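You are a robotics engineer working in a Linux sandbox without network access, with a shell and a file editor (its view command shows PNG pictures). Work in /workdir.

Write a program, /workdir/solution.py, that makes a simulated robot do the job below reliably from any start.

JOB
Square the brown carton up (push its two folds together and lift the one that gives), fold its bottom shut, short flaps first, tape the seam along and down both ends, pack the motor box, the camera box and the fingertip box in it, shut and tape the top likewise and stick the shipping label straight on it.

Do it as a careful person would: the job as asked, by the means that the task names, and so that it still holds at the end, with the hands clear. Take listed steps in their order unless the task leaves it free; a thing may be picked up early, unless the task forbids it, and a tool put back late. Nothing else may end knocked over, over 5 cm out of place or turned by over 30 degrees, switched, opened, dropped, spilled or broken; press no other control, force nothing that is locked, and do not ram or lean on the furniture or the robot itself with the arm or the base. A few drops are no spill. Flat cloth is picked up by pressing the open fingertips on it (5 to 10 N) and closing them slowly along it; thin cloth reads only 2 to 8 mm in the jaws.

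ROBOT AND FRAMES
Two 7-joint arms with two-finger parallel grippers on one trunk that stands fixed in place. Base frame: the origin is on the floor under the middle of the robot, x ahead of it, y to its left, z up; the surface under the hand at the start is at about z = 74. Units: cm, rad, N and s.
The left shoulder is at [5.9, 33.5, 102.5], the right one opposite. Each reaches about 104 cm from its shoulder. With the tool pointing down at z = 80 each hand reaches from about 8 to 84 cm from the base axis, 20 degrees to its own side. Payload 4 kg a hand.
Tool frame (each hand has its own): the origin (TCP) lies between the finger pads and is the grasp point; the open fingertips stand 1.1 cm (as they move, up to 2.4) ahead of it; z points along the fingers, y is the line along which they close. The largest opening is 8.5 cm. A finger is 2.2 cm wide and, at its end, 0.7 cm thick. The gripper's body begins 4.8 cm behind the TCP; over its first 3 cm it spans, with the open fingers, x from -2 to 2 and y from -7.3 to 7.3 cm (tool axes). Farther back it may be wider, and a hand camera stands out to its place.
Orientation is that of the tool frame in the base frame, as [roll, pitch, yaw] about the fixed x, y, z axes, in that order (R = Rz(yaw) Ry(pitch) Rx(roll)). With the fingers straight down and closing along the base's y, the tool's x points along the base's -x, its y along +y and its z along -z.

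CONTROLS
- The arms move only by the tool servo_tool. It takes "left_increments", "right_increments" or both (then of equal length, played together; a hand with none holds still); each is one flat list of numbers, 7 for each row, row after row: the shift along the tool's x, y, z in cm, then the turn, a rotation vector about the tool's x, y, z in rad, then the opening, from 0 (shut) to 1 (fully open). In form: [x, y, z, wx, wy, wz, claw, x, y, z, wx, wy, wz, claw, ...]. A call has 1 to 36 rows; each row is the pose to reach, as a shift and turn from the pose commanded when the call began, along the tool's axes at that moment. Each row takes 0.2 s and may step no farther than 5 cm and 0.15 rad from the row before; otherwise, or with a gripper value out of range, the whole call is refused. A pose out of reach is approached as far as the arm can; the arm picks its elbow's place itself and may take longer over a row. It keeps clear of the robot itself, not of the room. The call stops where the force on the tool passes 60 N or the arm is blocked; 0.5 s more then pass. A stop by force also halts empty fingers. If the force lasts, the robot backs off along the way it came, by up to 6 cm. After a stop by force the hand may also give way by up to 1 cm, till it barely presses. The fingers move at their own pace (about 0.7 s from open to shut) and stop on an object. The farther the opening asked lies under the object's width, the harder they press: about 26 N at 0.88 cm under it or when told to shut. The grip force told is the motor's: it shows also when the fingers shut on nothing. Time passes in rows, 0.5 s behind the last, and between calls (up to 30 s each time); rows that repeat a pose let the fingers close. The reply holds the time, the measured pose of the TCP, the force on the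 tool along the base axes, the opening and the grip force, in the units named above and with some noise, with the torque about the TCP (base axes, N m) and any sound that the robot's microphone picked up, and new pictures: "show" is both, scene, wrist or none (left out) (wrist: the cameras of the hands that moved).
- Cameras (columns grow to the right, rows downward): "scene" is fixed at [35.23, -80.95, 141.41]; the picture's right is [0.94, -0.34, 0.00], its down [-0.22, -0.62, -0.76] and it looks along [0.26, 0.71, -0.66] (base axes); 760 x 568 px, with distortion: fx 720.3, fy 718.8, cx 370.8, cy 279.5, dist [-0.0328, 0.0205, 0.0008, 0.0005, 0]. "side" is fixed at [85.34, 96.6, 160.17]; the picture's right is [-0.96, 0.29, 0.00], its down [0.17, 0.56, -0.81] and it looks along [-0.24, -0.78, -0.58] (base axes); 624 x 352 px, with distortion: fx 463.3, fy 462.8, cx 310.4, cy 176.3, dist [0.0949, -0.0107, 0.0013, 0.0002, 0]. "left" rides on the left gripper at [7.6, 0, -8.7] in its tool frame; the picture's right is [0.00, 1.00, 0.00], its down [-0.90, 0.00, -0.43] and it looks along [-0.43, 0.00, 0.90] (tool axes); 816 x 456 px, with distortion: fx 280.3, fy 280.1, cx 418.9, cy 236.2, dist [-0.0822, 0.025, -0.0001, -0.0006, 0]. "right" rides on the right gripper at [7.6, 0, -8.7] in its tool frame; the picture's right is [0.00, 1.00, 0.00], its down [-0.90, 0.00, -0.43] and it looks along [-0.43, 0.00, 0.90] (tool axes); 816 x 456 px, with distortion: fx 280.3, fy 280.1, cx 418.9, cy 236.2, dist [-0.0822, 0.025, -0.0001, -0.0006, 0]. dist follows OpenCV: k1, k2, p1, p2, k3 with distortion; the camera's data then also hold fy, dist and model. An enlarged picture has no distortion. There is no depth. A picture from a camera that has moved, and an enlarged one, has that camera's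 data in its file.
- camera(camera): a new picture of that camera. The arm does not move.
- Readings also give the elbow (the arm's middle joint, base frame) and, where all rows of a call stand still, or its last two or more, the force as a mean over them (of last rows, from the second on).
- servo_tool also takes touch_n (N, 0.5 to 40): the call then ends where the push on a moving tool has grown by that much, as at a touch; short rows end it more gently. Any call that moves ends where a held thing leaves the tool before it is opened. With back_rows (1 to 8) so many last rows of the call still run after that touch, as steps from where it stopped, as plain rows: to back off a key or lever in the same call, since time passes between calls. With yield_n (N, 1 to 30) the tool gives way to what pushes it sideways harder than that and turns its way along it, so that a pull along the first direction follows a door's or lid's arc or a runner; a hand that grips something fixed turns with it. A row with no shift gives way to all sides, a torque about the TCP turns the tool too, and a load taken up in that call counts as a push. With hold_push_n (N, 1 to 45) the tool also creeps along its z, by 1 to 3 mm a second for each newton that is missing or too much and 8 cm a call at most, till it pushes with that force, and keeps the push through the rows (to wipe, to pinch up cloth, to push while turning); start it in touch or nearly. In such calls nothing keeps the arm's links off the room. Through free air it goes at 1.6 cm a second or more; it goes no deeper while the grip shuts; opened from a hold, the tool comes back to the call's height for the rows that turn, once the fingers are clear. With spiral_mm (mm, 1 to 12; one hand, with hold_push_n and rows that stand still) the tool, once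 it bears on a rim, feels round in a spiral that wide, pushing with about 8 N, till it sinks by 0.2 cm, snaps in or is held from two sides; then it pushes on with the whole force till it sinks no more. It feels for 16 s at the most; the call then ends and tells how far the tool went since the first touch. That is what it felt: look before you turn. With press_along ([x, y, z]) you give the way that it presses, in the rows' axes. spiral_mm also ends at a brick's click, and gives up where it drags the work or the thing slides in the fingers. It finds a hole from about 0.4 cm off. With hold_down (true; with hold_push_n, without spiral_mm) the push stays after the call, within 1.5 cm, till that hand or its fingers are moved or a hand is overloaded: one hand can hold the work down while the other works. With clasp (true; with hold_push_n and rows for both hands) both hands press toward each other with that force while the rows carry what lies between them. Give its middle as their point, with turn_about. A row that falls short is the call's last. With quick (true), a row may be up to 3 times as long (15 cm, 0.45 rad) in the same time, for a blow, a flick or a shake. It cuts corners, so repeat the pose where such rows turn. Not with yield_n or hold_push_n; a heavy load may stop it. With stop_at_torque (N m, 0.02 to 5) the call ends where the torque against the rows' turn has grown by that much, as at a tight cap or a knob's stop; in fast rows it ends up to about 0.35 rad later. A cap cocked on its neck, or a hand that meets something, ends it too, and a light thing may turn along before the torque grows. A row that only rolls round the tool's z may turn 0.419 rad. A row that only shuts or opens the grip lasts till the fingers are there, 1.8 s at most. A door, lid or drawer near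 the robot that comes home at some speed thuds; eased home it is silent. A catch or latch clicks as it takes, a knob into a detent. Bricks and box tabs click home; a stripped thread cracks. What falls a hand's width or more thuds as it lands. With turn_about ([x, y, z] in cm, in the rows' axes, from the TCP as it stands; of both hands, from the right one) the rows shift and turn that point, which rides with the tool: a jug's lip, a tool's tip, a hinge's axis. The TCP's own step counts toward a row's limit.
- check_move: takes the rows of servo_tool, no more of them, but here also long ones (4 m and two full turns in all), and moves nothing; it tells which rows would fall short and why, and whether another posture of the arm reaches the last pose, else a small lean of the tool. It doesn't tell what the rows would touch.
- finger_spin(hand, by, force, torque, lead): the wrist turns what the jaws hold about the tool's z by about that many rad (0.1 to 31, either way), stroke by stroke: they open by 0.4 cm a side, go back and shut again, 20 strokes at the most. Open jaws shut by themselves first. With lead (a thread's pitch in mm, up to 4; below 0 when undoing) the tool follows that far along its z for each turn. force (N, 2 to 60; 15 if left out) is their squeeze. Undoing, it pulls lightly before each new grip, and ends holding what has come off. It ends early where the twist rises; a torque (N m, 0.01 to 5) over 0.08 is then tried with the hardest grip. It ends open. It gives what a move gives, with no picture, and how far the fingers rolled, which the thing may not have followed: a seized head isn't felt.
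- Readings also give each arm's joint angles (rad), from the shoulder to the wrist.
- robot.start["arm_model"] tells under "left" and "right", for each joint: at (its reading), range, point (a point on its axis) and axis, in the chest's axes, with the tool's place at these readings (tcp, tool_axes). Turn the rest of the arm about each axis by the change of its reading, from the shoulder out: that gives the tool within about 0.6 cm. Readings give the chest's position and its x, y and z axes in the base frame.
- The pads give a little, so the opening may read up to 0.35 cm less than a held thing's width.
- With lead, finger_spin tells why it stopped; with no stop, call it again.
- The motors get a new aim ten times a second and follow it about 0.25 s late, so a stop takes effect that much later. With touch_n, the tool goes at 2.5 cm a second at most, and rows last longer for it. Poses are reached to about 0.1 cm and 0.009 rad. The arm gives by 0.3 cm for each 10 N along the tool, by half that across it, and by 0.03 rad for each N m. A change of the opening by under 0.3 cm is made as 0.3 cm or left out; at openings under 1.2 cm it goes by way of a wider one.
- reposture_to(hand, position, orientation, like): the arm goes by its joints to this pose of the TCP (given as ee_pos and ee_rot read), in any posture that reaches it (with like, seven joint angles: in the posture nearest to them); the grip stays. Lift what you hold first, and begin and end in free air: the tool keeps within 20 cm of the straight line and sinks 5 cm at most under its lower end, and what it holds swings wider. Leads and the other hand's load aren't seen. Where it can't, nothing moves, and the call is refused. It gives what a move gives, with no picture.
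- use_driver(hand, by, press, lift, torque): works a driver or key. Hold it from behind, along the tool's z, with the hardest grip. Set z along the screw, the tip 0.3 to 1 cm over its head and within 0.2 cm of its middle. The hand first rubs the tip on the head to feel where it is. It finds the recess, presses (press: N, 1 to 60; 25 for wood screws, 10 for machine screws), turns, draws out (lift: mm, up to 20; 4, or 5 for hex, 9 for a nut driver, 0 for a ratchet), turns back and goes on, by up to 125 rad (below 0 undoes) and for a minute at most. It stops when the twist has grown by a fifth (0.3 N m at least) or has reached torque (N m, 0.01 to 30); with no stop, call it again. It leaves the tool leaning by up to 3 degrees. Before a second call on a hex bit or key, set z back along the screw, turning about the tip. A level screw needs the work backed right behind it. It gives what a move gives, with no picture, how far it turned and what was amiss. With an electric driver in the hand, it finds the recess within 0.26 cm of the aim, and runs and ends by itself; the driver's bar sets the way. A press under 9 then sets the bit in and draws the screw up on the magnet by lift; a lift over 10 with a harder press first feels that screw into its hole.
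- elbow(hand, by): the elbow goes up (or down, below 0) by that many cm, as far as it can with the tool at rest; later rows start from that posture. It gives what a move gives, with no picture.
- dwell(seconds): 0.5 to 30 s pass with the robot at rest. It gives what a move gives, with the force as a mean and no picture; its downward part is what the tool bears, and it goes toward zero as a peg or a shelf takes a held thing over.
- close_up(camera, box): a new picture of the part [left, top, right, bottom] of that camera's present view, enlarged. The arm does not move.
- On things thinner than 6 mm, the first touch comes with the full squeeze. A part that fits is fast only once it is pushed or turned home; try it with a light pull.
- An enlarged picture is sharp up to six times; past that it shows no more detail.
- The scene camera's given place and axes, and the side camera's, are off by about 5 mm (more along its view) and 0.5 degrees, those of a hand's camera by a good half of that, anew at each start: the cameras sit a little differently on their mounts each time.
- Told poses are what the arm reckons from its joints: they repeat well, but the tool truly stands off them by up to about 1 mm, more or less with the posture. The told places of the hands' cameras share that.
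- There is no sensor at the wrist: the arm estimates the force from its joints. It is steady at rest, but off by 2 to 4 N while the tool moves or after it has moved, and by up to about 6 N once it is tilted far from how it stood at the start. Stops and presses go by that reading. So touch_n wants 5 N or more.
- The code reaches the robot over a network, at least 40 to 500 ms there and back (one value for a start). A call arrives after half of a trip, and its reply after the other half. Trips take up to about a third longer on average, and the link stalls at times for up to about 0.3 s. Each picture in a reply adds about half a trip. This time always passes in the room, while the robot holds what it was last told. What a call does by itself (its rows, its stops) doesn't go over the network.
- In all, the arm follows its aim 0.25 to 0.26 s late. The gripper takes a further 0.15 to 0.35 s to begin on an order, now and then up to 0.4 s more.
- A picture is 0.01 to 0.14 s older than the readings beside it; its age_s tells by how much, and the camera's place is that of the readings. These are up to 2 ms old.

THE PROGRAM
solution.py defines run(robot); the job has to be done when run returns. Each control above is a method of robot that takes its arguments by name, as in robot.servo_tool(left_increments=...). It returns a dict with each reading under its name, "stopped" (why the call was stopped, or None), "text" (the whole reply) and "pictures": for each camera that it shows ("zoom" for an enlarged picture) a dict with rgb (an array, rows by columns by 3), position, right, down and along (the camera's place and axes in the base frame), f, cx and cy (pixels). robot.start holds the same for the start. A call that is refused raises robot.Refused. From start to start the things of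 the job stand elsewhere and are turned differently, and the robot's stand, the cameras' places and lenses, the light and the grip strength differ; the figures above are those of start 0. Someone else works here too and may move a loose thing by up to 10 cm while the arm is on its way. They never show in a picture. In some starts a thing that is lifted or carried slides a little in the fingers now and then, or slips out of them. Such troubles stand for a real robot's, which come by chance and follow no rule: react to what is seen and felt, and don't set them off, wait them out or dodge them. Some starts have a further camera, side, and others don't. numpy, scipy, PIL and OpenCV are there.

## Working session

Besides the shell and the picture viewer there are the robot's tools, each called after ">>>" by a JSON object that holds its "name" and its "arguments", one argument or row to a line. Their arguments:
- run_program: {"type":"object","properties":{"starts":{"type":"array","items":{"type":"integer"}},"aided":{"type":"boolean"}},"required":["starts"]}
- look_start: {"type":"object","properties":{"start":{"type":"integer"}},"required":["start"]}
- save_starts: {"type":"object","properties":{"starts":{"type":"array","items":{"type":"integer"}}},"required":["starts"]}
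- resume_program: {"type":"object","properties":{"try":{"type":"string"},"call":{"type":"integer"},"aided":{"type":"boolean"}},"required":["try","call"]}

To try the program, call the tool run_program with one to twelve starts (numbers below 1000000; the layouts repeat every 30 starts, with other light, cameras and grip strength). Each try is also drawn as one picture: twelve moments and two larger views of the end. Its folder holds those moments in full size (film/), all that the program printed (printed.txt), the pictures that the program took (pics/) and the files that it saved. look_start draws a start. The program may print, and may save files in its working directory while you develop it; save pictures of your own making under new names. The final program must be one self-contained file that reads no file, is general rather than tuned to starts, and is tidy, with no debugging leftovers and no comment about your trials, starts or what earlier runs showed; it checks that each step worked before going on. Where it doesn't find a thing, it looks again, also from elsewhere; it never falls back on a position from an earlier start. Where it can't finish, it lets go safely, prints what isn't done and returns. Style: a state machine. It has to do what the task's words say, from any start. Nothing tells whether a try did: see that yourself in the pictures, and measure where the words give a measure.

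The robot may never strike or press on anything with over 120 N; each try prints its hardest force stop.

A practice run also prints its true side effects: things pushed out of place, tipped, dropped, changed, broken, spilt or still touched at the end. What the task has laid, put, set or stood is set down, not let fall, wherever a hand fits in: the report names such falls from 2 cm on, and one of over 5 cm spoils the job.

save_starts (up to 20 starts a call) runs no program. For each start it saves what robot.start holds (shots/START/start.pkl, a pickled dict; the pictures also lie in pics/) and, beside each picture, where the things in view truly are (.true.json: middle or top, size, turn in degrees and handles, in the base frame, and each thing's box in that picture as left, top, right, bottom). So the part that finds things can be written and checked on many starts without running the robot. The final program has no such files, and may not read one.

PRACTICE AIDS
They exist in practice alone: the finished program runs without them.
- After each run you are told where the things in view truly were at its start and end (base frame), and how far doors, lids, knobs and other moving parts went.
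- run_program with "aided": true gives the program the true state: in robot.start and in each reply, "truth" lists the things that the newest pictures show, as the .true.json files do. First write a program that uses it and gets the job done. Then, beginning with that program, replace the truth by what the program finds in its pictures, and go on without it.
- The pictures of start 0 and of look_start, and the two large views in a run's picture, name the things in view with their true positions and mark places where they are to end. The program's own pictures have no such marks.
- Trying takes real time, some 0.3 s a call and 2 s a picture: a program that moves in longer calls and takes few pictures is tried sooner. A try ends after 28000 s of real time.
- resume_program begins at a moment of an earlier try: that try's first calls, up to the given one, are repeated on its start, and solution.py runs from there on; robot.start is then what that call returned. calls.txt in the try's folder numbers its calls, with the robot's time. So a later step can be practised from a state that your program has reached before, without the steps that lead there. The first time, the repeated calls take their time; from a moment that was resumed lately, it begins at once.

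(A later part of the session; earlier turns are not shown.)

```bash
cd /workdir && cat parts/e_paths.py dev/mock.py dev/load.py
```

```text
# ------------------------------------------------------------------------------------------------- paths

CAMERA = np.array([7.6, 0, -8.7])
Grip = namedtuple("Grip", "along high lean")
GUN_GRIP = Grip(-5.8, 0.5, 45.0)
GUN_BALLS = np.array([(ROLL[0] + 2.7 * cos(a), ROLL[1] + 2.7 * sin(a), 0, 2.9) for a in range(0, 360, 60)]
                     + [(*ROLLER[:2], z, 1.4) for z in (-1.4, 1.4)] + [(11, -2.5, 0, 2.6)] + [(x, -1.75, 0, 1.6) for x in (-14, -11)])
# The roller's way, for a shut carton: along u, above the top, and the gun's slope. It is pressed in by about 1 cm.
TAPE_START = [(-18, 5, 80), (-14, -7, 86), (-11.4, -7, 86), (-11.4, -1, 82), (-11.4, 0, 80), (-11.1, 0.5, 78), (-10.5, 0.8, 75), (-3, 0.8, 62)]
TAPE_END = [(10, 0.8, 42), (11.6, 0.9, 42), (12.6, 0.7, 42), (12.7, -0.2, 42), (11.8, -1, 42), (11.8, -7, 42)]
TAPE_CUT = [(12, -7, 47), (12, -7, 66), (15, -7, 66), (16, 8, 66)]
# Where each box goes: along u, and the choices along v.
SLOTS = {"motor box": (3.3, (4.0,)), "camera box": (3.3, (-4.3,)), "fingertip box": (-3.3, (-2.0, 0.0, 2.0))}
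CARTON_FLOOR = 0.8


def above(pose, height):
    return shifted(pose, Z * height)


def edge_at(point, R, towards, opening=0.0, short=0.0):
    """Like tips_at, for that edge of the fingertips which faces a direction."""
    return shifted(tips_at(point, R, opening, short), -R[:, 0] * 1.1 * np.sign(R[:, 0] @ towards))


def sights(target, azimuth, elevation, distance, rolls=(0, 90, 180, 270)):
    """Options for a hand whose camera looks at a point from about that direction."""
    options = []
    for aside, higher, roll in product((-25, 0, 25), (-10, 0, 12), rolls):
        out, up = yawed(azimuth + aside) @ X, elevation + higher
        back = out * cos(up) + Z * sin(up)
        R = aimed(-back, Z * cos(up) - out * sin(up)) @ rot(Z, roll) @ rot(Y, 12)
        options.append((abs(aside) / 40 + abs(higher) / 25, [Pose(target + back * distance - R @ CAMERA, R, 0.5)]))
    return options


def drag_options(hand, shoulder, start, goal):
    """A fingertip presses on the flat carton and goes along with it."""
    options = []
    for (u, v), lean, roll in product(((13, 0), (13, -7), (8, -7)), (5, 22, 40), (0, 90, 180, 270)):
        points = [carton.at(SIDE[hand] * u, v) * [1, 1, 0] + Z * (TABLE + 0.55) for carton in (start, goal)]
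        R = leaning(unit((shoulder - points[0]) * [1, 1, 0]), lean) @ rot(Z, roll)
        first, last = (above(tips_at(point, yawed(turn) @ R), 1.1 * abs(R[2, 0]) + 0.7 * abs(R[2, 1]))
                       for point, turn in zip(points, (0, goal.yaw - start.yaw)))
        options.append((lean / 30 + (13 - u - v) / 12, [above(first, 12), above(first, 1.5), first, last, above(last, 12)]))
    return options


def right_fold(carton, skew, press, lower=0.0):
    """The right fingertip behind the upper right corner of the lying carton, with the walls at that angle."""
    hinge, push = carton.at(9.1 * cos(carton.skew) - 11) * [1, 1, 0], 0.45 * skew
    point = hinge + carton.u * (press * cos(push) - 18.2 * cos(skew)) + Z * (TABLE + 0.65 + 18.2 * sin(skew) - 0.6 * press * sin(push) - lower)
    return edge_at(point, leaning(carton.u, np.interp(skew, [2, 90], [6, 35]), -1), carton.u, short=1.0)


def opening_options(carton, shift):
    """The left fingertip stops the left fold while the right one pushes the right fold in and lifts it."""
    u, fold = carton.u, carton.at(20.1) * [1, 1, 0] + Z * (TABLE + 0.2)
    stages = [(2, 0), (3, 1.4), (6, 1.4), (15, 1.3), (30, 0.7), (45, 0.5), (60, 0.5), (75, 0.5), (92, 0.5), (70, 0.3), (50, 0.3), (30, -0.5), (18, -1.5)]
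    slides = [-u * shift * share for share in (0, 0, 0, 0, 0, 0.3, 0.7, 1, 1, 1, 1, 1, 1)]

    def left_fold(press, lean, camera):
        return edge_at(fold - u * press + Z * 2.2 * (sin(lean) - sin(6)), leaning(u, lean, camera), -u)

    outside = edge_at(carton.at(-21.6) * [1, 1, 0] + Z * (TABLE + 0.3), leaning(u, 6, -1), u)
    right = [above(outside, 14), above(outside, 1.8), outside] + [shifted(right_fold(carton, *stage), slide) for stage, slide in zip(stages, slides)]
    options = {"left": [], "right": [(0, right + [above(right[-1], 14)])]}
    for camera, most in ((1, 30), (-1, 45)):
        outside = left_fold(-1.5, 6, camera)
        left = [above(outside, 14), above(outside, 1.8), outside] + [
            shifted(left_fold(press, np.interp(skew, [15, 60], [6, most]), camera), slide) for (skew, press), slide in zip(stages, slides)]
        options["left"].append((0, left + [above(left[-1], 14)]))
    return options


def overbend_options(carton):
    """The left fingertip pins the lowest bottom flap while the right one folds the walls far past square."""
    skews = [*np.linspace(carton.skew, 135, 8), 110, 80]
    clear = right_fold(carton, carton.skew - 3, -3, 0.5)
    right = [above(clear, 10), clear, clear] + [right_fold(carton, skew, 0.1 if k < 8 else -0.5, 0.5) for k, skew in enumerate(skews)]
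    options = {"left": [], "right": [(0, right + [above(right[-1], 10)] * 2)]}
    for u, turn, pitch in product((-2, 1), (20, 0, 35, -15), (46, 51)):
        out = yawed(-turn) @ -carton.v
        point = carton.at(9.1 * cos(carton.skew) + u, -13.3) * [1, 1, 0] + Z * (TABLE + 0.5)
        pin = tips_at(point, leaning(out, 90 - pitch))
        ready = shifted(pin, out * 2.5 + Z * 2.5)
        away = shifted(pin, out * 7 + Z * 14)
        options["left"].append((abs(turn - 20) / 40 + (u + 2) / 6, [away, ready] + [pin] * 11 + [ready, away]))
    return options


def carry_options(hand, start, goal):
    """Two fingertips on each end wall lift the carton, roll it and set it down."""
    roll, options = goal.roll - start.roll, []
    stages = [start._replace(**{field: getattr(start, field) + (getattr(goal, field) - getattr(start, field)) * share
                                for field in ("x", "y", "yaw", "roll")}) for share in np.linspace(0, 1, 7)]
    frames = [(carton.centre, yawed(carton.yaw), carton.roll - start.roll) for carton in stages]
    for lean, (splay, camera) in product((-70, -55, -40, -25), ((35, 1), (45, 1), (56, 1), (50, -1), (60, -1))):
        def clasp(stage, half, lift):
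            centre, R, rolled = frames[stage]
            out, back = R[:, 1] * SIDE[hand], R @ rot(Y, lean + rolled + (max(-roll, 0) if roll else 45)) @ Z
            tool = aimed(-back * cos(splay) - out * sin(splay), out * camera)
            return edge_at(centre + out * half + Z * lift, tool, -out, 0.5)

        options.append((0, [clasp(0, 14.5, 13), clasp(0, 14, 0), clasp(0, 10.7, 0), *(clasp(stage, 10.7, 2) for stage in range(7)),
                            clasp(6, 10.7, 0.7), clasp(6, 10.7, -0.2), clasp(6, 14, 0), clasp(6, 14.5, 13)]))
    return options


def on_flap(hinge, out, angle, radius, R, short):
    """A fingertip on the outside of a flap that stands at that angle from upright."""
    return tips_at(hinge + (Z * cos(angle) - out * sin(angle)) * radius + (out * cos(angle) + Z * sin(angle)) * 1.35, R, short=short)


def short_flap_options(hand, carton, angle):
    """A fingertip folds a short flap that far in, so that its crease takes a set."""
    out, options = carton.u * SIDE[hand], []
    hinge, angles = carton.at(up=5.3) + out * 11, [-20, *np.linspace(0, angle, 9), *np.linspace(angle, 50, 5)[1:]]
    for tilt in (0, 10):
        path = [on_flap(hinge, out, a, 6.5, rot(carton.u, -tilt) @ leaning(out, np.interp(a, [0, 90, 120, 140], [45, 20, 15, 0])), 0.8) for a in angles]
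        options.append((tilt / 10, [above(path[0], 10), *path, above(path[-1], 12)]))
    return options


def long_flap_options(hand, carton, u, angle, cameras=(1,)):
    """A fingertip folds a long flap down and lets it rise again: the left hand the near one, the right hand the far one."""
    out, options = -carton.v * SIDE[hand], []
    hinge = carton.at(u * SIDE[hand], up=5.1) + out * 9.2
    angles = [-20, 0, 15, 30, 50, 70, angle, 70, 35]
    for lean, tilt, camera in product((0, 12, -12), (14, 26), cameras):
        R = rot(carton.v, -tilt * SIDE[hand]) @ leaning(out, lean + (30 if hand == "left" else 0), camera)
        path = [on_flap(hinge, out, a, np.interp(a, [-20, 0, 15, 30, 90], [7.6, 7.8, 7.3, 6.8, 5.5]), R, 1.0) for a in angles]
        options.append((abs(lean) / 20 + tilt / 25, [above(path[0], 9), *path, above(path[-1], 9)]))
    return options


def short_flap_hold(carton):
    """The open right hand presses both short flaps down, on the far half of the opening."""
    down = tips_at(carton.at(v=4, up=SHORT_HINGE + 0.55), aimed(-Z, -carton.v), 1.0)
    return [above(down, 13), above(down, 4), down]


def seam_hold_options(carton):
    """The open left hand presses both long flaps down, near the left end."""
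    options = []
    for lean, camera in product((35, 45, 25), (-1, 1)):
        down = tips_at(carton.at(7, up=SHUT_TOP - 0.55), leaning(carton.u, lean, camera), 1.0)
        options.append((abs(lean - 35) / 10 + (camera + 1) / 2, [above(down, 13), above(down, 2.5), down]))
    return options


def side_hold_options(carton):
    """A left fingertip presses on the far flap, clear of the gun's way."""
    options = []
    for u, turn, lean, roll in product((5, 1), (15, 30, 50, 70), (35, 50, 62), (0, 180)):
        R = leaning(yawed(-turn) @ carton.u, lean, -1) @ rot(Z, roll)
        down = above(tips_at(carton.at(u, 7.2, SHUT_TOP), R), 1.1 * sin(lean) - 0.85)
        options.append((abs(lean - 50) / 25, [above(down, 7), above(down, 0.8), down]))
    return options


def hand_on_gun(grip):
    """The right hand's place and orientation in the gun's own axes."""
    return np.array([grip.along, -1.75, grip.high]), leaning(-X, grip.lean, -1)


def holding_gun(origin, axes, grip, opening=0.0):
    p, R = hand_on_gun(grip)
    return Pose(origin + axes @ p, axes @ R, opening)


def gun_load(grip):
    p, R = hand_on_gun(grip)
    return np.c_[(GUN_BALLS[:, :3] - p) @ R, GUN_BALLS[:, 3]]


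def taping(carton, way, grip):
    path = []
    for u, up, slope in way:
        x, y = -carton.u * cos(slope) - Z * sin(slope), Z * cos(slope) - carton.u * sin(slope)
        axes = np.stack([x, y, np.cross(x, y)], 1)
        path.append(holding_gun(carton.at(u, up=SHUT_TOP + up) - axes @ ROLLER, axes, grip))
    return path


def holding_box(name, place, lean, offset, margin, raised=0.0):
    """A hand round a box, its camera along the box's x and leaning that way, `margin` wider open than the box."""
    _, width, height = BOXES[name]
    origin, R = frame_of(place, TABLE + raised + height - 0.3)
    return Pose(origin + R[:, 0] * offset, leaning(R[:, 0], lean), (width + margin) / STROKE)


def box_load(name, lean, offset):
    length, width, height = BOXES[name]
    centres = [(x - offset, 0, 0.3 - height / 2) for x in np.array([-1, 0, 1]) * (length / 2 - 1.5)]
    return np.c_[np.array(centres) @ leaning(X, lean), np.full(3, width / 2 + 0.5)]


def holding_label(edge, way, back, up, pitch, turn, camera, opening):
    """A hand whose flat jaws hold the label's near strip; the tips are `back` before and `up` above a point."""
    fingers = way * cos(pitch) - Z * sin(pitch)
    R = aimed(fingers, np.cross(Z, way) * camera) @ rot(Y, turn * camera)
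    return Pose(edge - way * back + Z * up - R[:, 2] * finger_reach(0), R, opening)


def label_taking(place, turn, camera):
    origin, R = frame_of(place, FEEDER_TOP + 0.15)
    return [holding_label(origin - R[:, 0] * (LABEL_LENGTH / 2 - 1.5), R[:, 0], back, up, pitch, turn, camera, opening)
            for back, up, pitch, opening in ((5, 9, 15, 0.3), (4, 1, 15, 0.3), (0, 0, 15, 0.3), (-0.3, 2, 25, 0), (1, 5, 25, 0), (6, 9, 25, 0), (7, 15, 25, 0))]


def label_laying(middle, way, turn, camera):
    return [holding_label(middle + way * LABEL_LENGTH / 2, way, back, up, pitch, turn, camera, opening)
            for back, up, pitch, opening in ((7.5, 14, 25, 0), (7.5, 6.7, 25, 0), (8.6, 4.5, 25, 0), (9.3, 2.8, 25, 0), (9.6, 1.8, 28, 0),
                                             (14, 2.2, 28, 0.25), (16, 12, 28, 0.25))]


def press_options(points, out):
    """A fingertip presses on some points in turn."""
    options = []
    for turn, lean, camera in product((0, 40, -40), (25, 12), (1, -1)):
        R = leaning(yawed(turn) @ out, lean, camera)
        downs = [above(tips_at(point, R), 1.1 * sin(lean) - 0.6) for point in points]
        path = [pose for down in downs for pose in (above(down, 1.8), down, above(down, 1.8))]
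        options.append((abs(turn) / 80, [above(path[0], 9), *path, above(path[-1], 9)]))
    return options
# kinematic mock: plans everything on a layout, believing every step
exec(open('/workdir/dev/load.py').read())
import traceback
class Refused(Exception): pass
class Mock:
    Refused=Refused
    def __init__(s,start):
        s.start=start; s.arms={h:Arm(start['arm_model'][h],np.array(start['chest position']),np.array(start['chest axes'])) for h in HANDS}
        s.q={h:np.array(start[h+'_joint angles']) for h in HANDS}; s.w={h:8.5 for h in HANDS}; s.cmd={h:s.fk(h) for h in HANDS}; s.t=0; s.calls=0; s.job=None; s.least=(99,)
    def fk(s,h):
        p,R,_,_=s.arms[h].forward(s.q[h][None]); return p[0],R[0]
    def reply(s):
        r={'stopped':None,'text':'','clock':s.t}; s.calls+=1
        for h in HANDS:
            p,R=s.fk(h); r.update({h+'_ee_pos':p,h+'_ee_rot':Rotation.from_matrix(R).as_euler('xyz'),h+'_force':np.zeros(3),h+'_gripper_width':s.w[h],h+'_joint angles':s.q[h]})
        return r
    def servo_tool(s,left_increments=None,right_increments=None,**k):
        for h,inc in (('left',left_increments),('right',right_increments)):
            if inc is None: continue
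            rows=np.array(inc).reshape(-1,7); p0,R0=s.cmd[h]; assert len(rows)<=36
            if np.linalg.norm(np.diff(np.vstack([np.zeros(3),rows[:,:3]]),axis=0),axis=1).max()>5: raise Refused('step')
            for r in rows:
                p,R=p0+R0@r[:3],R0@Rotation.from_rotvec(r[3:6]).as_matrix()
                s.q[h]=s.arms[h].solve(p[None],R[None],s.q[h][None],2)[0][0]
            s.q[h]=s.arms[h].solve(p[None],R[None],s.q[h][None],2)[0][0]
            s.cmd[h]=p,R; s.w[h]=max(r[6]*8.5,s.job.jaw(h))
        s.t+=.8+.2*len(rows); return s.reply()
    def reposture_to(s,hand,position,orientation,like):
        s.t+=1.3+np.abs(np.array(like)-s.q[hand]).max()/.45; s.q[hand]=np.array(like); s.cmd[hand]=s.fk(hand); return s.reply()
def layout(s):
    T=truth(s); P={}
    mt=next((T['masking tape']['centre'] for _ in [0] if 'masking tape' in T),None)
    if mt is None:
        mt={0:(63.5,32),1:(48.5,22),5:(48.5,17),14:(58.5,22),19:(53.5,32)}[s%30]
    for n in BOXES: P[n]=Place(*T[n]['centre'][:2],T[n]['yaw'])
    L=T['shipping label']; P['label']=P['feeder']=Place(*L['centre'][:2],L['yaw']+90)
    P['gun']=Place(mt[0]-7.6,mt[1]-86.6,10); P['tape roll']=Place(*mt[:2],0)
    C=T['brown carton']; yaw=C['yaw']+90; c=np.array(C['centre'])-yawed(yaw)[:,1]*9.1
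    return P,Carton(c[0],c[1],yaw,0,FLAT,0,0,0,False),mt
class MockJob(Job):
    def __init__(s,robot,seed,verbose):
        super().__init__(robot); s.seed=seed; robot.job=s; s.log=[]; s.verbose=verbose; s.state=None; s.want=None
    def jaw(s,h):
        n=s.held.get(h) or (s.want if s.want and s.want[0]==h else (0,None))[1]
        return {None:0,'gun':2,'label':.04,**{k:v[1] for k,v in BOXES.items()}}[n]
    def survey(s):
        global from_above,search
        s.places,s.carton,mt=layout(s.seed); g=s.places['gun']; rg=np.random.default_rng(s.seed)
        front=g.x-22; leaflet=Place(g.x+19.3+(0 if s.seed<30 else rg.uniform(0,5)),g.y+31.6+(0 if s.seed<30 else rg.uniform(-8,8)),0)
        while s.carton.gaps([s.carton[:3]],bench_of(front,leaflet).blocks)[0][0]<.3: leaflet=leaflet._replace(x=leaflet.x+.5)
        s.bench=bench_of(front,leaflet)
        s.rig.play({h:[above(s.rig.aim[h],max(0,107-s.rig.aim[h].p[2]))] for h in HANDS})
        return 'place_flat'
    def snap(s,*a,**k): return None
    def watch(s,*g,**k):
        s.look({h:sights(s.carton.centre,s.carton.yaw+SIDE[h]*105,52,42) for h in HANDS if h not in s.held}); return []
    def confirm(s,*h): pass
    def see(s,n,v): return True
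    def measure_grip(s): return True
    def lies_inside(s,n,v): s.packed[n]=s.places.pop(n); return True
    def pick(s,h,n,*a):
        s.want=(h,n); super().pick(h,n,*a); s.want=None
    def fetch_gun(s):
        s.want=('right','gun'); r=super().fetch_gun(); s.want=None; return r
    def take_label(s):
        s.want=('left','label'); r=super().take_label(); s.want=None; return r
tape_shows=lambda *a:True
label_on=lambda v,c:Place(0,0,c.yaw+90)
def instrument(job):
    begin=job.rig.begin; travel=job.rig.travel
    def tr(hand,plan,blocks):
        if len(plan.path)>1:
            st=[f.name for f in traceback.extract_stack() if f.name in Job.__dict__ and f.name not in('run','start','carry','pick')]
            job.log.append('%s.%s%d:%.1f'%(st[-1],hand[0],plan.index,plan.cost))
        return travel(hand,plan,blocks)
    job.rig.travel=tr
    st=job.station
    def station(roll):
        c=st(roll); job.log.append('@%d(%.0f,%.0f)'%(roll,c.x,c.y)); return c
    job.station=station
if __name__=='__main__':
    lim=float(os.environ.get('LIM',0))
    for seed in map(int,sys.argv[1:]):
        t=time.time(); m=Mock(start_of(seed%30)); job=MockJob(m,seed,0); instrument(job); print('==',seed)
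        job.run()
        print('  ',' '.join(l for l in job.log if l[0]=='@' or float(l.split(':')[1])>lim)); print('   sim %.0f s, %d calls, cpu %.0f'%(m.t,m.calls,time.time()-t),flush=True)
import pickle,json,glob,re,sys,time,os
for f in sorted(glob.glob('/workdir/parts/[a-z]_*.py')): exec(compile(open(f).read(),f,'exec'))
sys.path.insert(0,'/workdir/tmp')
def pic(path):
    d=json.load(open(path[:-4]+'.json')); d['rgb']=cv2.imread(path)[:,:,::-1].copy(); return d
def start_of(s): return pickle.load(open(f'/workdir/shots/{s}/start.pkl','rb'))
def truth(s):
    T={}
    for f in glob.glob(f'/workdir/shots/{s%30}/pics/*.true.json'):
        for t in json.load(open(f))['things']: T[t['name']]=t
    return T
def survey037(s):
    class R_: start=start_of(s)
    rig=Rig(R_); d=f'/workdir/runs/037_start{s}'
    Q=[np.array(re.findall(r'\[(.*?)\]',l)[1].split(),float) for l in open(d+'/printed.txt') if l.startswith(('left','right'))]
    B=[np.vstack([rig.balls(h) for h in HANDS])]+[np.vstack([rig.arms['left'].balls(Q[k],1.),rig.arms['right'].balls(Q[k+1],1.)]) for k in (0,2)]
    return {h:[View(pic(p),b) for p,b in zip(sorted(glob.glob(d+f'/pics/*_{h}.png')),B)] for h in HANDS}
```

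```bash
cd /workdir && sed -n 1,380p parts/f_job.py
```

```text
# --------------------------------------------------------------------------------------------------- job

# Where both arms reach all round the carton with ease.
HANDY = np.array([48.0, -19.0])
STEPS = ["square the carton", "fold the bottom shut", "tape the bottom", *(f"pack the {name}" for name in BOXES),
         "shut the top", "tape the top", "stick the label on"]


def moved(first, second, period=360):
    """Whether two places differ by more than looking twice would explain."""
    return np.hypot(first.x - second.x, first.y - second.y) > 1.2 or abs(wrap(first.yaw - second.yaw, period)) > 8


class Job:
    """The state machine. Each state looks first, acts, and returns the next state; on Trouble it is tried again."""

    def __init__(self, robot):
        self.rig = Rig(robot)
        self.mounts, self.gains = dict.fromkeys(HANDS, np.zeros(6)), dict.fromkeys(HANDS, np.ones(3))
        self.bench, self.carton, self.places, self.packed = None, None, {}, {}
        self.held, self.grip = {}, None
        self.visits, self.troubles, self.done = Counter(), Counter(), []

    def run(self, state="survey"):
        while state:
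            try:
                self.visits[state] += 1
                if self.visits[state] > 16:
                    break
                state = getattr(self, state)()
            except (Trouble, self.rig.robot.Refused) as trouble:
                print(f"{state}: {trouble}")
                key = state, len(self.done)
                self.troubles[key] += 1
                self.back_off()
                if self.troubles[key] > 3:
                    break
        self.let_go()
        missing = [step for step in STEPS if step not in self.done]
        print("Not done: " + ", ".join(missing) + "." if missing else "The carton is packed, taped and labelled.")

    def finished(self, step):
        if step not in self.done:
            self.done.append(step)

    # Keeping clear

    def things(self, *but):
        return [solid for name, place in self.places.items() if name not in but and name not in self.held.values()
                for solid in blocks_of(name, place)]

    def around(self, *but):
        """The blocks of everything but the carton and the things named."""
        return self.bench.blocks + self.things(*but)

    def everything(self, *but):
        return self.around(*but) + [self.carton.bounds()]

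    def back_off(self):
        """Draws the hands back and up from wherever they were interrupted."""
        for hand in HANDS:
            self.rig.resync(hand)
            pose = self.rig.aim[hand]
            if pose.p[2] < 108:
                back = shifted(pose, -pose.R[:, 2] * 2)
                for _ in range(2):
                    if not self.rig.move({hand: [back, above(back, min(16, 109 - pose.p[2]))]}, cm=2):
                        break

    def let_go(self):
        """Puts down what is still held and takes both hands away from the work."""
        try:
            if self.held.get("right") == "gun":
                self.return_gun()
            for hand in HANDS if self.carton else ():
                self.rig.park(hand, self.everything())
        except (Trouble, self.rig.robot.Refused) as trouble:
            print(f"clearing away: {trouble}")

    # Looking

    def snap(self, hand, load_hidden=True):
        picture = self.rig.note(self.rig.robot.camera(camera=hand))["pictures"][hand]
        view = View(picture, np.vstack([self.rig.balls(each, self.rig.load[each] if load_hidden else NO_LOAD) for each in HANDS]))
        view.calibrate(self.mounts[hand], self.gains[hand])
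        return view

    def look(self, options, blocks=None):
        """Pictures from the best of the options given for one hand or both."""
        blocks = blocks or self.everything()
        if len(options) == 2:
            plans = self.rig.plan_both(options, blocks)
        else:
            plans = {hand: self.rig.plan(hand, choices, blocks, load=self.rig.load[hand]) for hand, choices in options.items()}
        self.rig.begin(plans, blocks, settle=False)
        return [self.snap(hand) for hand in options]

    def watch(self, *guesses, **steps):
        """Looks at the carton from both sides and measures its place and the angles named in `steps`."""
        for azimuth, elevation, distance in ((105, 52, 42), (135, 62, 48)):
            views = self.look({hand: sights(self.carton.centre, self.carton.yaw + SIDE[hand] * azimuth, elevation, distance)
                               for hand in HANDS if hand not in self.held})
            match = Match(views, Carton.shape, self.things())
            fits = [match.fit(guess, {"x": 3, "y": 3, "yaw": 8, **steps}, 6) for guess in guesses or [self.carton]]
            carton = max(fits, key=lambda fit: match.tally(fit)[0])
            if match.agreement(carton) > 0.88:
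                self.carton = carton
                return views
        raise Trouble("the carton is not seen as it should be")

    def confirm(self, *hands):
        """A last look from where the hands stand ready: the carton must still be where it was measured."""
        match = Match([self.snap(hand) for hand in hands or HANDS], Carton.shape, self.things())
        carton = match.fit(self.carton, {"x": 2, "y": 2, "yaw": 6}, 3, hold=600)
        if moved(carton, self.carton):
            self.carton = carton
            raise Trouble("the carton has been moved")

    def look_for(self, name):
        """Finds a thing anew: from above its last place, then from farther off and other sides."""
        last = self.places[name]
        hand = "left" if last.y > self.carton.y else "right"
        for azimuth, elevation, distance in ((160, 74, 32), (100, 65, 44), (200, 60, 44)):
            views = self.look({hand: sights(np.array([last.x, last.y, KINDS[name].level]), SIDE[hand] * azimuth, elevation, distance)})
            if self.see(name, views):
                return self.places[name]
        raise Trouble(f"the {name} is not seen")

    def see(self, name, views):
        """Updates a thing's place from pictures; False if they do not show it."""
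        hiding = [] if name in ("gun", "label") else [solid for other in ("gun", "label") if other in self.places
                                                      for solid in blocks_of(other, self.places[other])]
        place = find(name, views, hiding)
        if place:
            self.places[name] = place
            if name == "label":
                self.places["feeder"] = place
        return place is not None

    def look_round(self):
        """Brings the places of the loose things up to date; those not seen keep their last place."""
        for hand, names in (("left", [name for name in ("label", *BOXES) if name in self.places]), ("right", ["gun"])):
            middle = np.mean([(*self.places[name][:2], TABLE + 3) for name in names], 0)
            views = self.look({hand: sights(middle, SIDE[hand] * 120, 72, 42)})
            for name in names:
                self.see(name, views)

    def survey(self):
        """Looks over the bench from several sides, finds how the cameras sit on their mounts, and finds the things."""
        rig, again = self.rig, self.visits["survey"] - 1
        unknown = [MAST, block((80, 0, 88), np.eye(3), (42, 200, 30)), block((45, 0, 80), np.eye(3), (60, 200, 14))]
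        rig.play({hand: [opened(above(rig.aim[hand], max(0, 107 - rig.aim[hand].p[2])), 1.0)] for hand in HANDS})
        views = {hand: [self.snap(hand)] for hand in HANDS}
        for x, azimuth, elevation, roll in ((42, 180, 78, 180), (52, 170, 58, 180), (48, 90, 74, 0)):
            options = {hand: [option for option in sights(np.array([x, y + again * 5 * (-1) ** again, 76.0]), SIDE[hand] * azimuth, elevation, 47, (roll,))]
                       for hand, y in (("left", 10), ("right", -42))}
            for hand, view in zip(HANDS, self.look(options, unknown)):
                views[hand].append(view)
        self.mounts, self.gains = find_mounts(views), {hand: colour_gain(views[hand]) for hand in HANDS}
        for hand in HANDS:
            for view in views[hand]:
                view.calibrate(self.mounts[hand], self.gains[hand])
        views = views["left"] + views["right"]
        self.bench, self.places = find_bench(views), {}
        unseen = [name for name in ("gun", "label", *BOXES) if not self.see(name, views)]
        roll = find_tape_roll(views)
        if roll:
            self.places["tape roll"] = roll
        carton = find_flat_carton(views, self.things())
        unseen += ["bench"] * (self.bench is None) + ["carton"] * (carton is None)
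        if unseen:
            raise Trouble("not seen: " + ", ".join(unseen))
        self.carton = carton
        return "place_flat"

    # Squaring the carton

    def placings(self, carton, places, wanted, front=0.5):
        """The cost of standing a carton at places: too near other things, or over the bench's edge."""
        gap, nearest = carton.gaps(places, self.around())
        return crowding(gap, wanted) + 3 * np.maximum(self.bench.front + front - nearest, 0)

    def opening_costs(self, places):
        """For flat cartons at places: the cost of opening them there, and how far to slide them right meanwhile."""
        flat, u = self.carton, np.c_[-sin(places[:, 2]), cos(places[:, 2]), np.zeros(len(places))]
        fingers = np.array([[[*(place[:2] + along[:2] * reach + [aside, 0]), TABLE + height, 1.5] for reach, height in (
            (22.7, 1.5), (-22.7, 1.5), (23.5, 6), (27, 10)) for aside in (-1, 1)] for place, along in zip(places, u)])
        cost = self.placings(flat, places, 2.5) + crowding(gap_to_blocks(fingers, self.around()), 2)
        shifts = np.array([0, 4, 8, 12])
        totals = []
        for shift in shifts:
            front = places + u * (9.1 - shift)
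            totals.append(self.placings(flat._replace(skew=135), front + u * 6.5, 3) + self.placings(flat._replace(skew=22), front - u * 8.6, 2.5)
                          + np.linalg.norm(front[:, :2] - HANDY, axis=1) ** 2 / 60 + shift / 12)
        return cost + np.min(totals, 0) + np.abs(places[:, 2]) / 10, shifts[np.argmin(totals, 0)]

    def place_flat(self):
        """Drags the flat carton to where there is room to open it, unless it lies there."""
        if self.visits["place_flat"] > 1:
            self.watch()
        here = np.array([self.carton[:3]])
        places = np.array(list(product(np.arange(36, 58, 1.5), np.arange(-42, -14, 1.5), (-8, 0, 8))))
        costs = self.opening_costs(np.vstack([here, places]))[0]
        if costs[0] < costs.min() + 0.8 * self.visits["place_flat"]:
            return "open_up"
        goal = self.carton._replace(**Place(*places[costs[1:].argmin()])._asdict())
        plans = self.rig.plan_both({hand: drag_options(hand, self.rig.arms[hand].shoulder, self.carton, goal) for hand in HANDS}, self.around())
        self.start(plans)
        self.play(plans, 1, 2)
        self.play(plans, 2, 3, cm=0.5, rest=1)
        self.play(plans, 3, 4, cm=1.2, rad=0.04)
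        self.carton = goal
        self.play(plans, 4, 5)
        return "place_flat"

    def start(self, plans):
        """Brings the hands to the starts of their plans and makes sure of the carton."""
        self.rig.begin(plans, self.everything())
        self.confirm(*plans)

    def play(self, plans, first, end=None, **options):
        self.rig.play({hand: plan.path[first:end] for hand, plan in plans.items()}, **options)

    def open_up(self):
        """Pushes the two folds together and lifts the right one, which gives."""
        if self.visits["open_up"] > 1:
            self.watch(self.carton._replace(skew=FLAT), self.carton._replace(skew=25), skew=8)
            if self.carton.skew > 16:
                return "square"
            self.carton = self.carton._replace(skew=max(self.carton.skew, FLAT))
        shift = self.opening_costs(np.array([self.carton[:3]]))[1][0]
        plans = self.rig.plan_both(opening_options(self.carton, shift), self.around())
        self.start(plans)
        self.play(plans, 1, 2, cm=3)
        self.play(plans, 2, 7, cm=0.5, rad=0.05)
        self.play(plans, 7, 16, cm=1.2, rad=0.06)
        x, y, _ = self.carton.at(9.1 * (1 - cos(26)) - shift)
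        self.carton = self.carton._replace(x=x, y=y, skew=26)
        self.play(plans, 16)
        return "square"

    def square(self):
        """Folds the walls past square, since they spring back, until they rest square."""
        self.watch(skew=12)
        if self.carton.skew < 16:
            return "open_up"
        if abs(self.carton.skew - 90) < 5:
            self.finished("square the carton")
            return "turn"
        swept = [solid for skew in np.linspace(self.carton.skew, 135, 4) for k, solid in enumerate(self.skewed(skew).blocks()) if k in (5, 6, 7)]
        options = overbend_options(self.carton)
        best = self.rig.pair({"left": self.rig.rate("left", options["left"], self.around() + swept),
                              "right": self.rig.rate("right", options["right"], self.around())})
        if best is None:
            raise Trouble("the arms have no way to square the carton")
        plans = best[1]
        self.start(plans)
        self.play(plans, 1, 2, cm=2.5)
        self.play(plans, 2, 3, cm=0.6, rest=1)
        self.play(plans, 3, 11, cm=1.2, rest=2)
        self.play(plans, 11, 13, cm=1.5)
        self.carton = self.skewed(90)
        self.play(plans, 13, cm=3)
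        return "square"

    def skewed(self, skew):
        """The lying carton with its walls at another angle and its lowest wall where it is."""
        x, y, _ = self.carton.at(HALF_V * (cos(self.carton.skew) - cos(skew)))
        return self.carton._replace(x=x, y=y, skew=skew)

    # Turning it over

    def reach_costs(self, cartons, probes):
        """For each carton, the summed costs of the best plans for probes: (hand, load, options for a carton)."""
        total = np.zeros(len(cartons))
        for hand, load, options_of in probes:
            options = [options_of(carton) for carton in cartons]
            owner = [k for k, some in enumerate(options) for _ in some]
            best = np.full(len(cartons), 25.0)
            for plan in self.rig.rate(hand, sum(options, []), self.around("gun") if len(load) else self.around(), load, tried=len(owner)):
                best[owner[plan.index]] = min(best[owner[plan.index]], plan.cost)
            total += best
        return total

    def station(self, roll):
        """The best place for the carton in that attitude, for what is to be done with it there."""
        carton = self.carton._replace(roll=roll, yaw=0)
        places = np.array(list(product(np.arange(38, 58, 2.0), np.arange(-38, -6, 2.0), (0,))))
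        costs = self.placings(carton, places, 7 if roll == 90 else 10, 2.5) + np.linalg.norm(places[:, :2] - HANDY, axis=1) ** 2 / 100
        order = np.argsort(costs)[:14]
        cartons = [carton._replace(x=x, y=y) for x, y, _ in places[order]]
        probes = [("left", NO_LOAD, lambda goal: carry_options("left", self.carton, goal)[3:15:2])]
        if roll:
            probes += [("left", NO_LOAD, lambda goal: short_flap_options("left", goal, 160 if roll == 90 else 120)),
                       ("right", gun_load(GUN_GRIP), lambda goal: [(0, taping(goal, TAPE_START[:2] + TAPE_END[::5] + TAPE_CUT[2:], GUN_GRIP))])]
        return cartons[np.argmin(costs[order] + self.reach_costs(cartons, probes))]

    def carry(self, goal):
        plans = self.rig.plan_both({hand: carry_options(hand, self.carton, goal) for hand in HANDS}, self.around())
        self.start(plans)
        self.play(plans, 1, 2)
        self.play(plans, 2, 3, cm=0.7, rest=2)
        self.carton = goal
        self.play(plans, 3, 11, cm=1.5, rad=0.08)
        self.play(plans, 11, 12, cm=0.3)
        self.rig.release({hand: plan.path[12:13] for hand, plan in plans.items()}, cm=0.7)
        self.play(plans, 13)

    def turn(self):
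        """Rolls the carton by quarter turns till the end to be worked on is up."""
        wanted = -90 if self.carton.sealed else 90
        if self.visits["turn"] > 1:
            self.watch(*(self.carton._replace(roll=self.carton.roll + turn) for turn in (0, 90, -90) if abs(self.carton.roll + turn) <= 90))
        if self.carton.roll == wanted:
            return "pack" if self.carton.sealed else "fold_short"
        self.carry(self.station(self.carton.roll + np.sign(wanted) * 90))
        return "turn"

    # Folding the flaps

    def fold_short(self):
        """Folds both short flaps at once, so that the carton stays put; the bottom's so far that they stay in."""
        sealed = self.carton.sealed
        self.watch(short=15)
        if self.carton.short > (52 if sealed else 75):
            return "fold_top" if sealed else "fold_bottom"
        plans = self.rig.plan_both({hand: short_flap_options(hand, self.carton, 120 if sealed else 160) for hand in HANDS}, self.around())
        self.start(plans)
        self.play(plans, 1, 2)
        self.play(plans, 2, 11, cm=1.3, rest=1)
        self.carton = self.carton._replace(short=61 if sealed else 95)
        self.play(plans, 11, cm=2.5)
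        return "fold_short"

    def flaps_folded(self):
        self.watch(near=15, far=15)
        return min(self.carton.near, self.carton.far) > 38

    def fold_bottom(self):
        """Folds both long flaps at once over the short ones."""
        if self.visits["fold_bottom"] > 1 and self.flaps_folded():
            self.finished("fold the bottom shut")
            return "fetch_gun"
        plans = self.rig.plan_both({hand: long_flap_options(hand, self.carton, 1.5, 96) for hand in HANDS}, self.around())
        self.start(plans)
        self.play(plans, 1, 2)
        self.play(plans, 2, 8, cm=1.3, rest=1)
        self.carton = self.carton._replace(near=50, far=50)
        self.play(plans, 8, cm=2.5)
        return "fold_bottom"

    def fold_top(self):
        """The right hand holds the short flaps down while the left folds and pins the near flap; then it folds the far one."""
        if self.visits["fold_top"] > 1 and self.flaps_folded():
            self.finished("shut the top")
            return "fetch_gun"
        rig, carton = self.rig, self.carton
        hold = short_flap_hold(carton)
        plans = rig.plan_both({"left": [(cost, path[:2] + path[1:8]) for cost, path in long_flap_options("left", carton, 4, 95)],
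                               "right": [(0, hold + [opened(hold[-1], 0.62)] * 5 + [opened(hold[0], 0.62)])]}, self.around())
        far = rig.plan("right", long_flap_options("right", carton, 5, 95, (1, -1)), self.around(), beside=plans["left"].balls[-1])
        near = long_flap_options("left", carton, 4, 95)[plans["left"].index][1]
        self.start(plans)
        self.play(plans, 1, 2)
        rig.play({"right": hold[2:]}, cm=1, rest=1)
        rig.grip("right", 0.62)
        rig.play({"left": near[2:8]}, cm=1.3, rest=1)
        self.carton = carton._replace(short=90, near=90)
        rig.release({"right": plans["right"].path[-1:]}, cm=2)
        if not rig.travel("right", far, self.everything()):
            raise Trouble("the right hand finds no way behind the far flap")
        rig.play({"right": far.path[:2]})
        rig.play({"right": far.path[2:8]}, cm=1.3, rest=1)
        self.carton = carton._replace(short=70, near=50, far=50)
        rig.play({"left": near[8:], "right": far.path[8:]}, cm=2)
        return "fold_top"

    # Taping
```

```bash
cd /workdir && sed -n 381,700p parts/f_job.py
```

```text
    def gun_options(self, grip, opening):
        down = holding_gun(*frame_of(self.places["gun"], GUN_LEVEL), grip, opening)
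        return [(0, [above(down, 16), above(down, 5), down])]

    def fetch_gun(self):
        rig, blocks = self.rig, self.everything("gun")
        self.look_for("gun")
        plan = rig.plan("right", self.gun_options(GUN_GRIP, 0.7), blocks)
        rig.begin({"right": plan}, self.everything())
        known = self.places["gun"]
        rig.play({"right": plan.path[1:2]})
        if not self.see("gun", [self.snap("right")]) or moved(known, self.places["gun"]):
            raise Trouble("the tape gun has been moved")
        path = self.gun_options(GUN_GRIP, 0.7)[0][1]
        rig.play({"right": path[1:]}, cm=1.5, rest=1)
        if not 1.3 < rig.grip("right", 0) < 2.6:
            rig.grip("right", 0.7)
            raise Trouble("the tape gun's handle is not in the jaws")
        self.held["right"], self.grip, rig.load["right"] = "gun", GUN_GRIP, gun_load(GUN_GRIP)
        rig.move({"right": [opened(above(path[-1], 22), 0)]}, cm=3)
        return "tape"

    def measure_grip(self):
        """Measures how the gun sits in the jaws; False if it is gone."""
        rig = self.rig
        view, pose = self.snap("right", load_hidden=False), rig.pose("right")
        if rig.width("right") < 1:
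            del self.held["right"]
            rig.load["right"] = NO_LOAD
            return False

        def shape_of(grip):
            p, R = hand_on_gun(grip)
            return placed(GUN_SHAPE, pose.p - pose.R @ R.T @ p, pose.R @ R.T)

        self.grip = Match([view], shape_of).fit(self.grip, {"along": 0.8, "high": 0.3, "lean": 4}, 4, hold=200)
        rig.load["right"] = gun_load(self.grip)
        return True

    def tape(self):
        """Lays one strip up the right end, along the seam and down the left end, while the left hand holds the carton."""
        rig = self.rig
        if not self.measure_grip():
            return "fetch_gun"
        carton = self.carton
        gun, seam, side = self.plan_taping()
        rig.begin({"left": seam, "right": gun}, self.everything())
        self.confirm("left")
        if not self.measure_grip():
            return "fetch_gun"
        first, second, cut = (taping(carton, way, self.grip) for way in (TAPE_START, TAPE_END, TAPE_CUT))
        rig.play({"left": seam.path[1:2]}, cm=2)
        rig.play({"left": seam.path[2:]}, cm=0.6, rest=1)
        self.carton = carton._replace(short=90, near=90, far=90)
        rig.play({"right": first[:2]}, cm=3)
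        rig.play({"right": first[2:]}, cm=1)
        rig.release({"left": [above(seam.path[-1], 7)]}, cm=2)
        rig.grip("left", 0)
        if not rig.travel("left", side, self.everything()):
            raise Trouble("the left hand finds no way to the far flap")
        rig.play({"left": side.path[:2]}, cm=2)
        rig.play({"left": side.path[2:]}, cm=0.4, rest=1)
        rig.play({"right": second[:1]}, cm=1.5)
        rig.play({"right": second[1:]}, cm=0.7, rest=1)
        rig.play({"right": cut[:2]}, rad=0.04)
        rig.play({"right": cut[2:3]}, cm=1)
        rig.play({"right": cut[3:]}, cm=3)
        rig.release({"left": side.path[:1]}, cm=2)
        return "return_gun"

    def plan_taping(self):
        rig, carton, blocks = self.rig, self.carton, self.around()
        halfway = 3 * (len(TAPE_START) - 1)
        best = None
        for gun in rig.rate("right", [(0, taping(carton, TAPE_START + TAPE_END + TAPE_CUT, self.grip))], blocks, rig.load["right"])[:3]:
            seam = rig.rate("left", seam_hold_options(carton), blocks, beside=np.vstack(gun.balls[halfway::-6]))
            side = rig.rate("left", side_hold_options(carton), blocks, beside=np.vstack(gun.balls[halfway::3]), tried=48)
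            if seam and side and (best is None or gun.cost + seam[0].cost + side[0].cost < best[0]):
                best = gun.cost + seam[0].cost + side[0].cost, (gun, seam[0], side[0])
        if best is None:
            raise Trouble("the arms have no way to tape the carton")
        return best[1]

    def return_gun(self):
        rig = self.rig
        if self.held.get("right") == "gun" and self.measure_grip():
            down = self.gun_options(self.grip, 0)[0][1][-1]
            plan = rig.plan("right", [(0, [above(down, 18), down])], self.everything())
            rig.begin({"right": plan}, self.everything())
            if self.measure_grip():
                down = self.gun_options(self.grip, 0)[0][1][-1]
                rig.play({"right": [above(down, 2)]}, cm=3)
                rig.move({"right": [above(down, -0.05)]}, cm=0.5, rest=1)
                rig.grip("right", 0.7)
                del self.held["right"]
                rig.load["right"] = NO_LOAD
                rig.release({"right": [above(rig.aim["right"], 16)]})
        return "check_tape"

    def check_tape(self):
        """The flaps must stay shut, and the tape must show along the seam and down both ends."""
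        views = self.watch(near=12, far=12)
        if min(self.carton.near, self.carton.far) < 76 or not tape_shows(views, self.carton._replace(near=90, far=90)):
            return "fetch_gun"
        if self.carton.sealed:
            self.carton = self.carton._replace(near=90, far=90)
            self.finished("tape the top")
            return "take_label"
        self.carton = self.carton._replace(sealed=True, short=0, near=0, far=0)
        self.finished("tape the bottom")
        self.look_round()
        return "turn"

    # Packing

    def pick_options(self, name, holds):
        """Options for holds (lean, offset) on a box from either end; the index of an option is twice that of its hold."""
        place, options = self.places[name], []
        for (lean, offset), turn in product(holds, (0, 180)):
            down = holding_box(name, place._replace(yaw=place.yaw + turn), lean, offset, 1.8)
            options.append((abs(offset) / 1.5 + abs(lean) / 30, [above(down, 14), above(down, 7), down]))
        return options

    def pick_plans(self, hand, name, holds):
        """The best plan to pick a box up for each hold that can be had."""
        plans = self.rig.rate(hand, self.pick_options(name, holds), self.everything(name), tried=2 * len(holds))
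        return {holds[plan.index // 2]: plan for plan in reversed(plans)}

    def slot_plans(self, hand, name, holds):
        """The best plan to set a box into its slot, and its place there, for each hold that allows it."""
        carton, (u, choices), options, ends = self.carton, SLOTS[name], [], []
        for (lean, offset), v, turn in product(holds, choices, (0, 180)):
            place = Place(*carton.at(u, v)[:2], carton.yaw + turn)
            down = holding_box(name, place, lean, offset, 0.9, CARTON_FLOOR)
            options.append((0, [above(down, 21.5), above(down, 10), above(down, 1.2), down]))
            ends.append(((lean, offset), place))
        inside = [above_floor for other, place in self.packed.items() for above_floor in blocks_of(other, place)]
        walls = [solid for k, solid in enumerate(carton.blocks()) if not 4 <= k < 8]
        plans = self.rig.rate(hand, options, self.around(name) + walls + inside, tried=len(options))
        return {ends[plan.index][0]: (plan, ends[plan.index][1]) for plan in reversed(plans)}

    def pack(self):
        """Packs the next box; one that no hand can take straight to its slot is first set down in a better place."""
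        name = next((name for name in BOXES if name not in self.packed), None)
        if name is None:
            return "fold_short"
        if self.packed or self.visits["pack"] > 1:
            self.watch()
        self.look_for(name)
        holds, ways = list(product((0, 7, 13), (0, 1.2, -1.2))), []
        for hand in HANDS:
            picks, slots = self.pick_plans(hand, name, holds), self.slot_plans(hand, name, holds)
            ways += [(picks[hold].cost + slots[hold][0].cost, hand, hold, picks[hold]) for hold in holds if hold in picks and hold in slots]
        cost, hand, hold, plan = min(ways, key=lambda way: way[0], default=(99, None, None, None))
        if cost > 11 + 4 * self.visits[name]:
            self.visits[name] += 1
            return self.hand_over(name)
        self.pick(hand, name, hold, plan)
        return "stow"

    def pick(self, hand, name, hold, plan):
        rig, known = self.rig, self.places[name]
        rig.begin({hand: plan}, self.everything())
        rig.play({hand: plan.path[1:2]})
        if not self.see(name, [self.snap(hand)]) or moved(known, self.places[name], 180):
            raise Trouble(f"the {name} has been moved")
        down = min((path[-1] for _, path in self.pick_options(name, [hold])), key=lambda pose: np.linalg.norm(pose.R - plan.path[-1].R))
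        rig.play({hand: [above(down, 4)]})
        rig.play({hand: [down]}, cm=1, touch_n=14)
        if abs(rig.grip(hand, 0) - BOXES[name][1]) > 0.6:
            rig.grip(hand, down.opening)
            raise Trouble(f"the {name} is not in the jaws")
        self.held[hand], self.grip, rig.load[hand] = name, hold, box_load(name, *hold)
        rig.move({hand: [opened(above(down, 14), 0)]}, cm=3)

    def still_holds(self, hand):
        """Whether the box is still in the jaws; if not, it is looked for on the bench again."""
        if self.rig.width(hand) < BOXES[self.held[hand]][1] - 1:
            del self.held[hand]
            self.rig.load[hand] = NO_LOAD
        return hand in self.held

    def set_down(self, hand, plan):
        """Lowers the held box along a plan till it touches, lets go and leaves the same way."""
        rig, path = self.rig, plan.path
        rig.move({hand: [opened(pose, 0) for pose in path[:-1]]}, cm=2.5)
        if not self.still_holds(hand):
            raise Trouble("a box has slipped from the jaws")
        rig.move({hand: [opened(above(path[-1], -0.4), 0)]}, cm=0.4, touch_n=7)
        if rig.pose(hand).p[2] > path[-1].p[2] + 2:
            raise Trouble("a box has met something on its way down")
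        rig.grip(hand, path[-1].opening)
        del self.held[hand]
        rig.load[hand] = NO_LOAD
        rig.release({hand: path[-2::-1]}, cm=3)

    def stow(self):
        """Sets the held box into its slot and looks that it lies there."""
        hand, name = next(iter(self.held.items()), (None, None))
        if not name or not self.still_holds(hand):
            return "pack"
        plan, place = self.slot_plans(hand, name, [self.grip]).get(self.grip, (None, None))
        if plan is None:
            raise Trouble(f"the {name} cannot be brought to its slot")
        self.rig.begin({hand: plan}, self.everything(), settle=False)
        self.confirm(OTHER[hand], hand)
        self.set_down(hand, plan)
        self.places[name] = place
        if self.lies_inside(name, [self.snap(hand)]) or self.lies_inside(name, self.look({hand: sights(self.carton.centre, 180, 78, 42)})):
            self.finished(f"pack the {name}")
        return "pack"

    def lies_inside(self, name, views):
        place = spot(name, views, raised=CARTON_FLOOR)
        if place and np.all(np.abs((frame_of(place, 0)[0] - self.carton.centre) @ yawed(self.carton.yaw))[:2] < [HALF_V - 1, HALF_U - 1]):
            self.packed[name] = place
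            del self.places[name]
        return name in self.packed

    def hand_over(self, name):
        """Moves a box to a free spot near the carton, where either hand can take it."""
        rig, (length, _, _) = self.rig, BOXES[name]
        holds = list(product((0, 18, -18, 35, -35), np.array([0, 0.5, -0.5, 1, -1]) * (length / 2 - 1.5)))
        ways = [(plan.cost, hand, hold, plan) for hand in HANDS for hold, plan in self.pick_plans(hand, name, holds).items()]
        if not ways:
            raise Trouble(f"no hand can take the {name}")
        _, hand, hold, plan = min(ways, key=lambda way: way[0])
        blocks, spots = self.everything(name), []
        for x, y, yaw in product(np.arange(self.bench.front + 6, 64, 3), np.arange(-6, 24, 3), range(0, 360, 45)):
            place = Place(x, y, yaw)
            spots.append((place, holding_box(name, place, 7, 0, 1.8)))
        gaps = gap_to_blocks(hand_balls(*(np.array(field) for field in zip(*(pose for _, pose in spots)))), blocks)
        gaps = np.minimum(gaps, gap_to_blocks(np.array([[[*place[:2], TABLE + 2, length / 2 + 1]] for place, _ in spots]), blocks))
        reach = np.array([max(np.linalg.norm(pose.p - arm.shoulder) for arm in rig.arms.values()) for _, pose in spots])
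        costs = crowding(gaps, 4) + np.maximum(reach - 60, 0) / 3
        order = np.argsort(costs)[:40]
        downs = [holding_box(name, spots[k][0], *hold, 1.4) for k in order]
        put = rig.plan(hand, [(costs[k], [above(down, 14), above(down, 1.2), down]) for k, down in zip(order, downs)], blocks)
        self.pick(hand, name, hold, plan)
        rig.begin({hand: put}, blocks, settle=False)
        self.places[name] = spots[order[put.index]][0]
        self.set_down(hand, put)
        return "pack"

    # Labelling

    def label_place(self):
        """The middle of the label's place, on the far flap, and the way that the label points from the left hand."""
        return self.carton.at(v=3.6, up=SHUT_TOP + 0.05), -self.carton.u

    def take_label(self):
        """Pinches the label's overhanging end and peels it off the feeder."""
        rig, known = self.rig, self.look_for("label")
        holds = list(product((0, 15, -15, 30, -30), (1, -1)))
        takes = rig.rate("left", [(abs(turn) / 20, label_taking(known, turn, camera)) for turn, camera in holds], self.everything("label", "feeder"))
        lays = rig.rate("left", [(0, label_laying(*self.label_place(), *hold)) for hold in holds], self.around())
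        costs = {plan.index: plan.cost for plan in reversed(lays)}
        plan = min((plan for plan in takes if plan.index in costs), key=lambda plan: plan.cost + costs[plan.index], default=None)
        if plan is None:
            raise Trouble("the left hand has no way to the label")
        rig.begin({"left": plan}, self.everything())
        if not self.see("label", [self.snap("left")]) or moved(known, self.places["label"]):
            raise Trouble("the label has been moved")
        path = label_taking(known, *holds[plan.index])
        rig.play({"left": path[1:2]}, cm=3)
        rig.play({"left": path[2:3]}, cm=1)
        rig.grip("left", 0)
        rig.play({"left": path[3:4]}, cm=0.4, rad=0.04)
        rig.play({"left": path[4:5]}, cm=0.5)
        rig.play({"left": path[5:]}, cm=1.2, rest=2)
        if rig.width("left") < 0.02:
            raise Trouble("the label is not in the jaws")
        del self.places["label"]
        self.held["left"], self.grip = "label", holds[plan.index]
        tips = path[-1].p + path[-1].R[:, 2] * finger_reach(0)
        rig.load["left"] = np.array([[*((tips + yawed(known.yaw) @ [5, aside, -4] - path[-1].p) @ path[-1].R), 4] for aside in (-2.5, 2.5)])
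        return "lay_label"

    def lay_label(self):
        """Lays the label down from its far end, which the right hand presses while the left one lets go."""
        rig, (middle, way) = self.rig, self.label_place()
        lay = rig.plan("left", [(0, label_laying(middle, way, *self.grip))], self.around())
        press = rig.plan("right", press_options([middle + way * 3.7], way), self.around(), beside=np.vstack(lay.balls[::3]))
        rig.begin({"left": lay, "right": press}, self.everything())
        self.confirm("right")
        rig.play({"left": lay.path[1:2]}, cm=2, rest=2)
        rig.play({"left": lay.path[2:5]}, cm=0.6, rest=1)
        rig.play({"right": press.path[1:2]})
        rig.play({"right": press.path[2:3]}, cm=0.4, rest=2)
        rig.grip("left", 0.25)
        del self.held["left"]
        rig.load["left"] = NO_LOAD
        rig.release({"left": lay.path[5:6]}, cm=0.5)
        rig.play({"left": lay.path[6:]})
        rig.release({"right": press.path[3:]}, cm=2)
        return "press_label"

    def press_label(self):
        """Presses the label down all along, and looks that it lies straight on the shut carton."""
        rig, (middle, way) = self.rig, self.label_place()
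        plan = rig.plan("right", press_options([middle + way * along for along in (3.7, 0, -3.7)], way), self.around())
        rig.begin({"right": plan}, self.everything())
        rig.play({"right": plan.path[1:2]})
        rig.play({"right": plan.path[2:-1]}, cm=0.6)
        rig.play({"right": plan.path[-1:]})
        views = self.look({hand: sights(middle, SIDE[hand] * 120, 65, 34) for hand in HANDS})
        label = label_on(views, self.carton)
        if label is None or abs(wrap(label.yaw - self.carton.yaw - 90, 180)) > 8:
            print("The label does not lie straight on the carton.")
        else:
            self.finished("stick the label on")
        return None


def run(robot):
    Job(robot).run()
```

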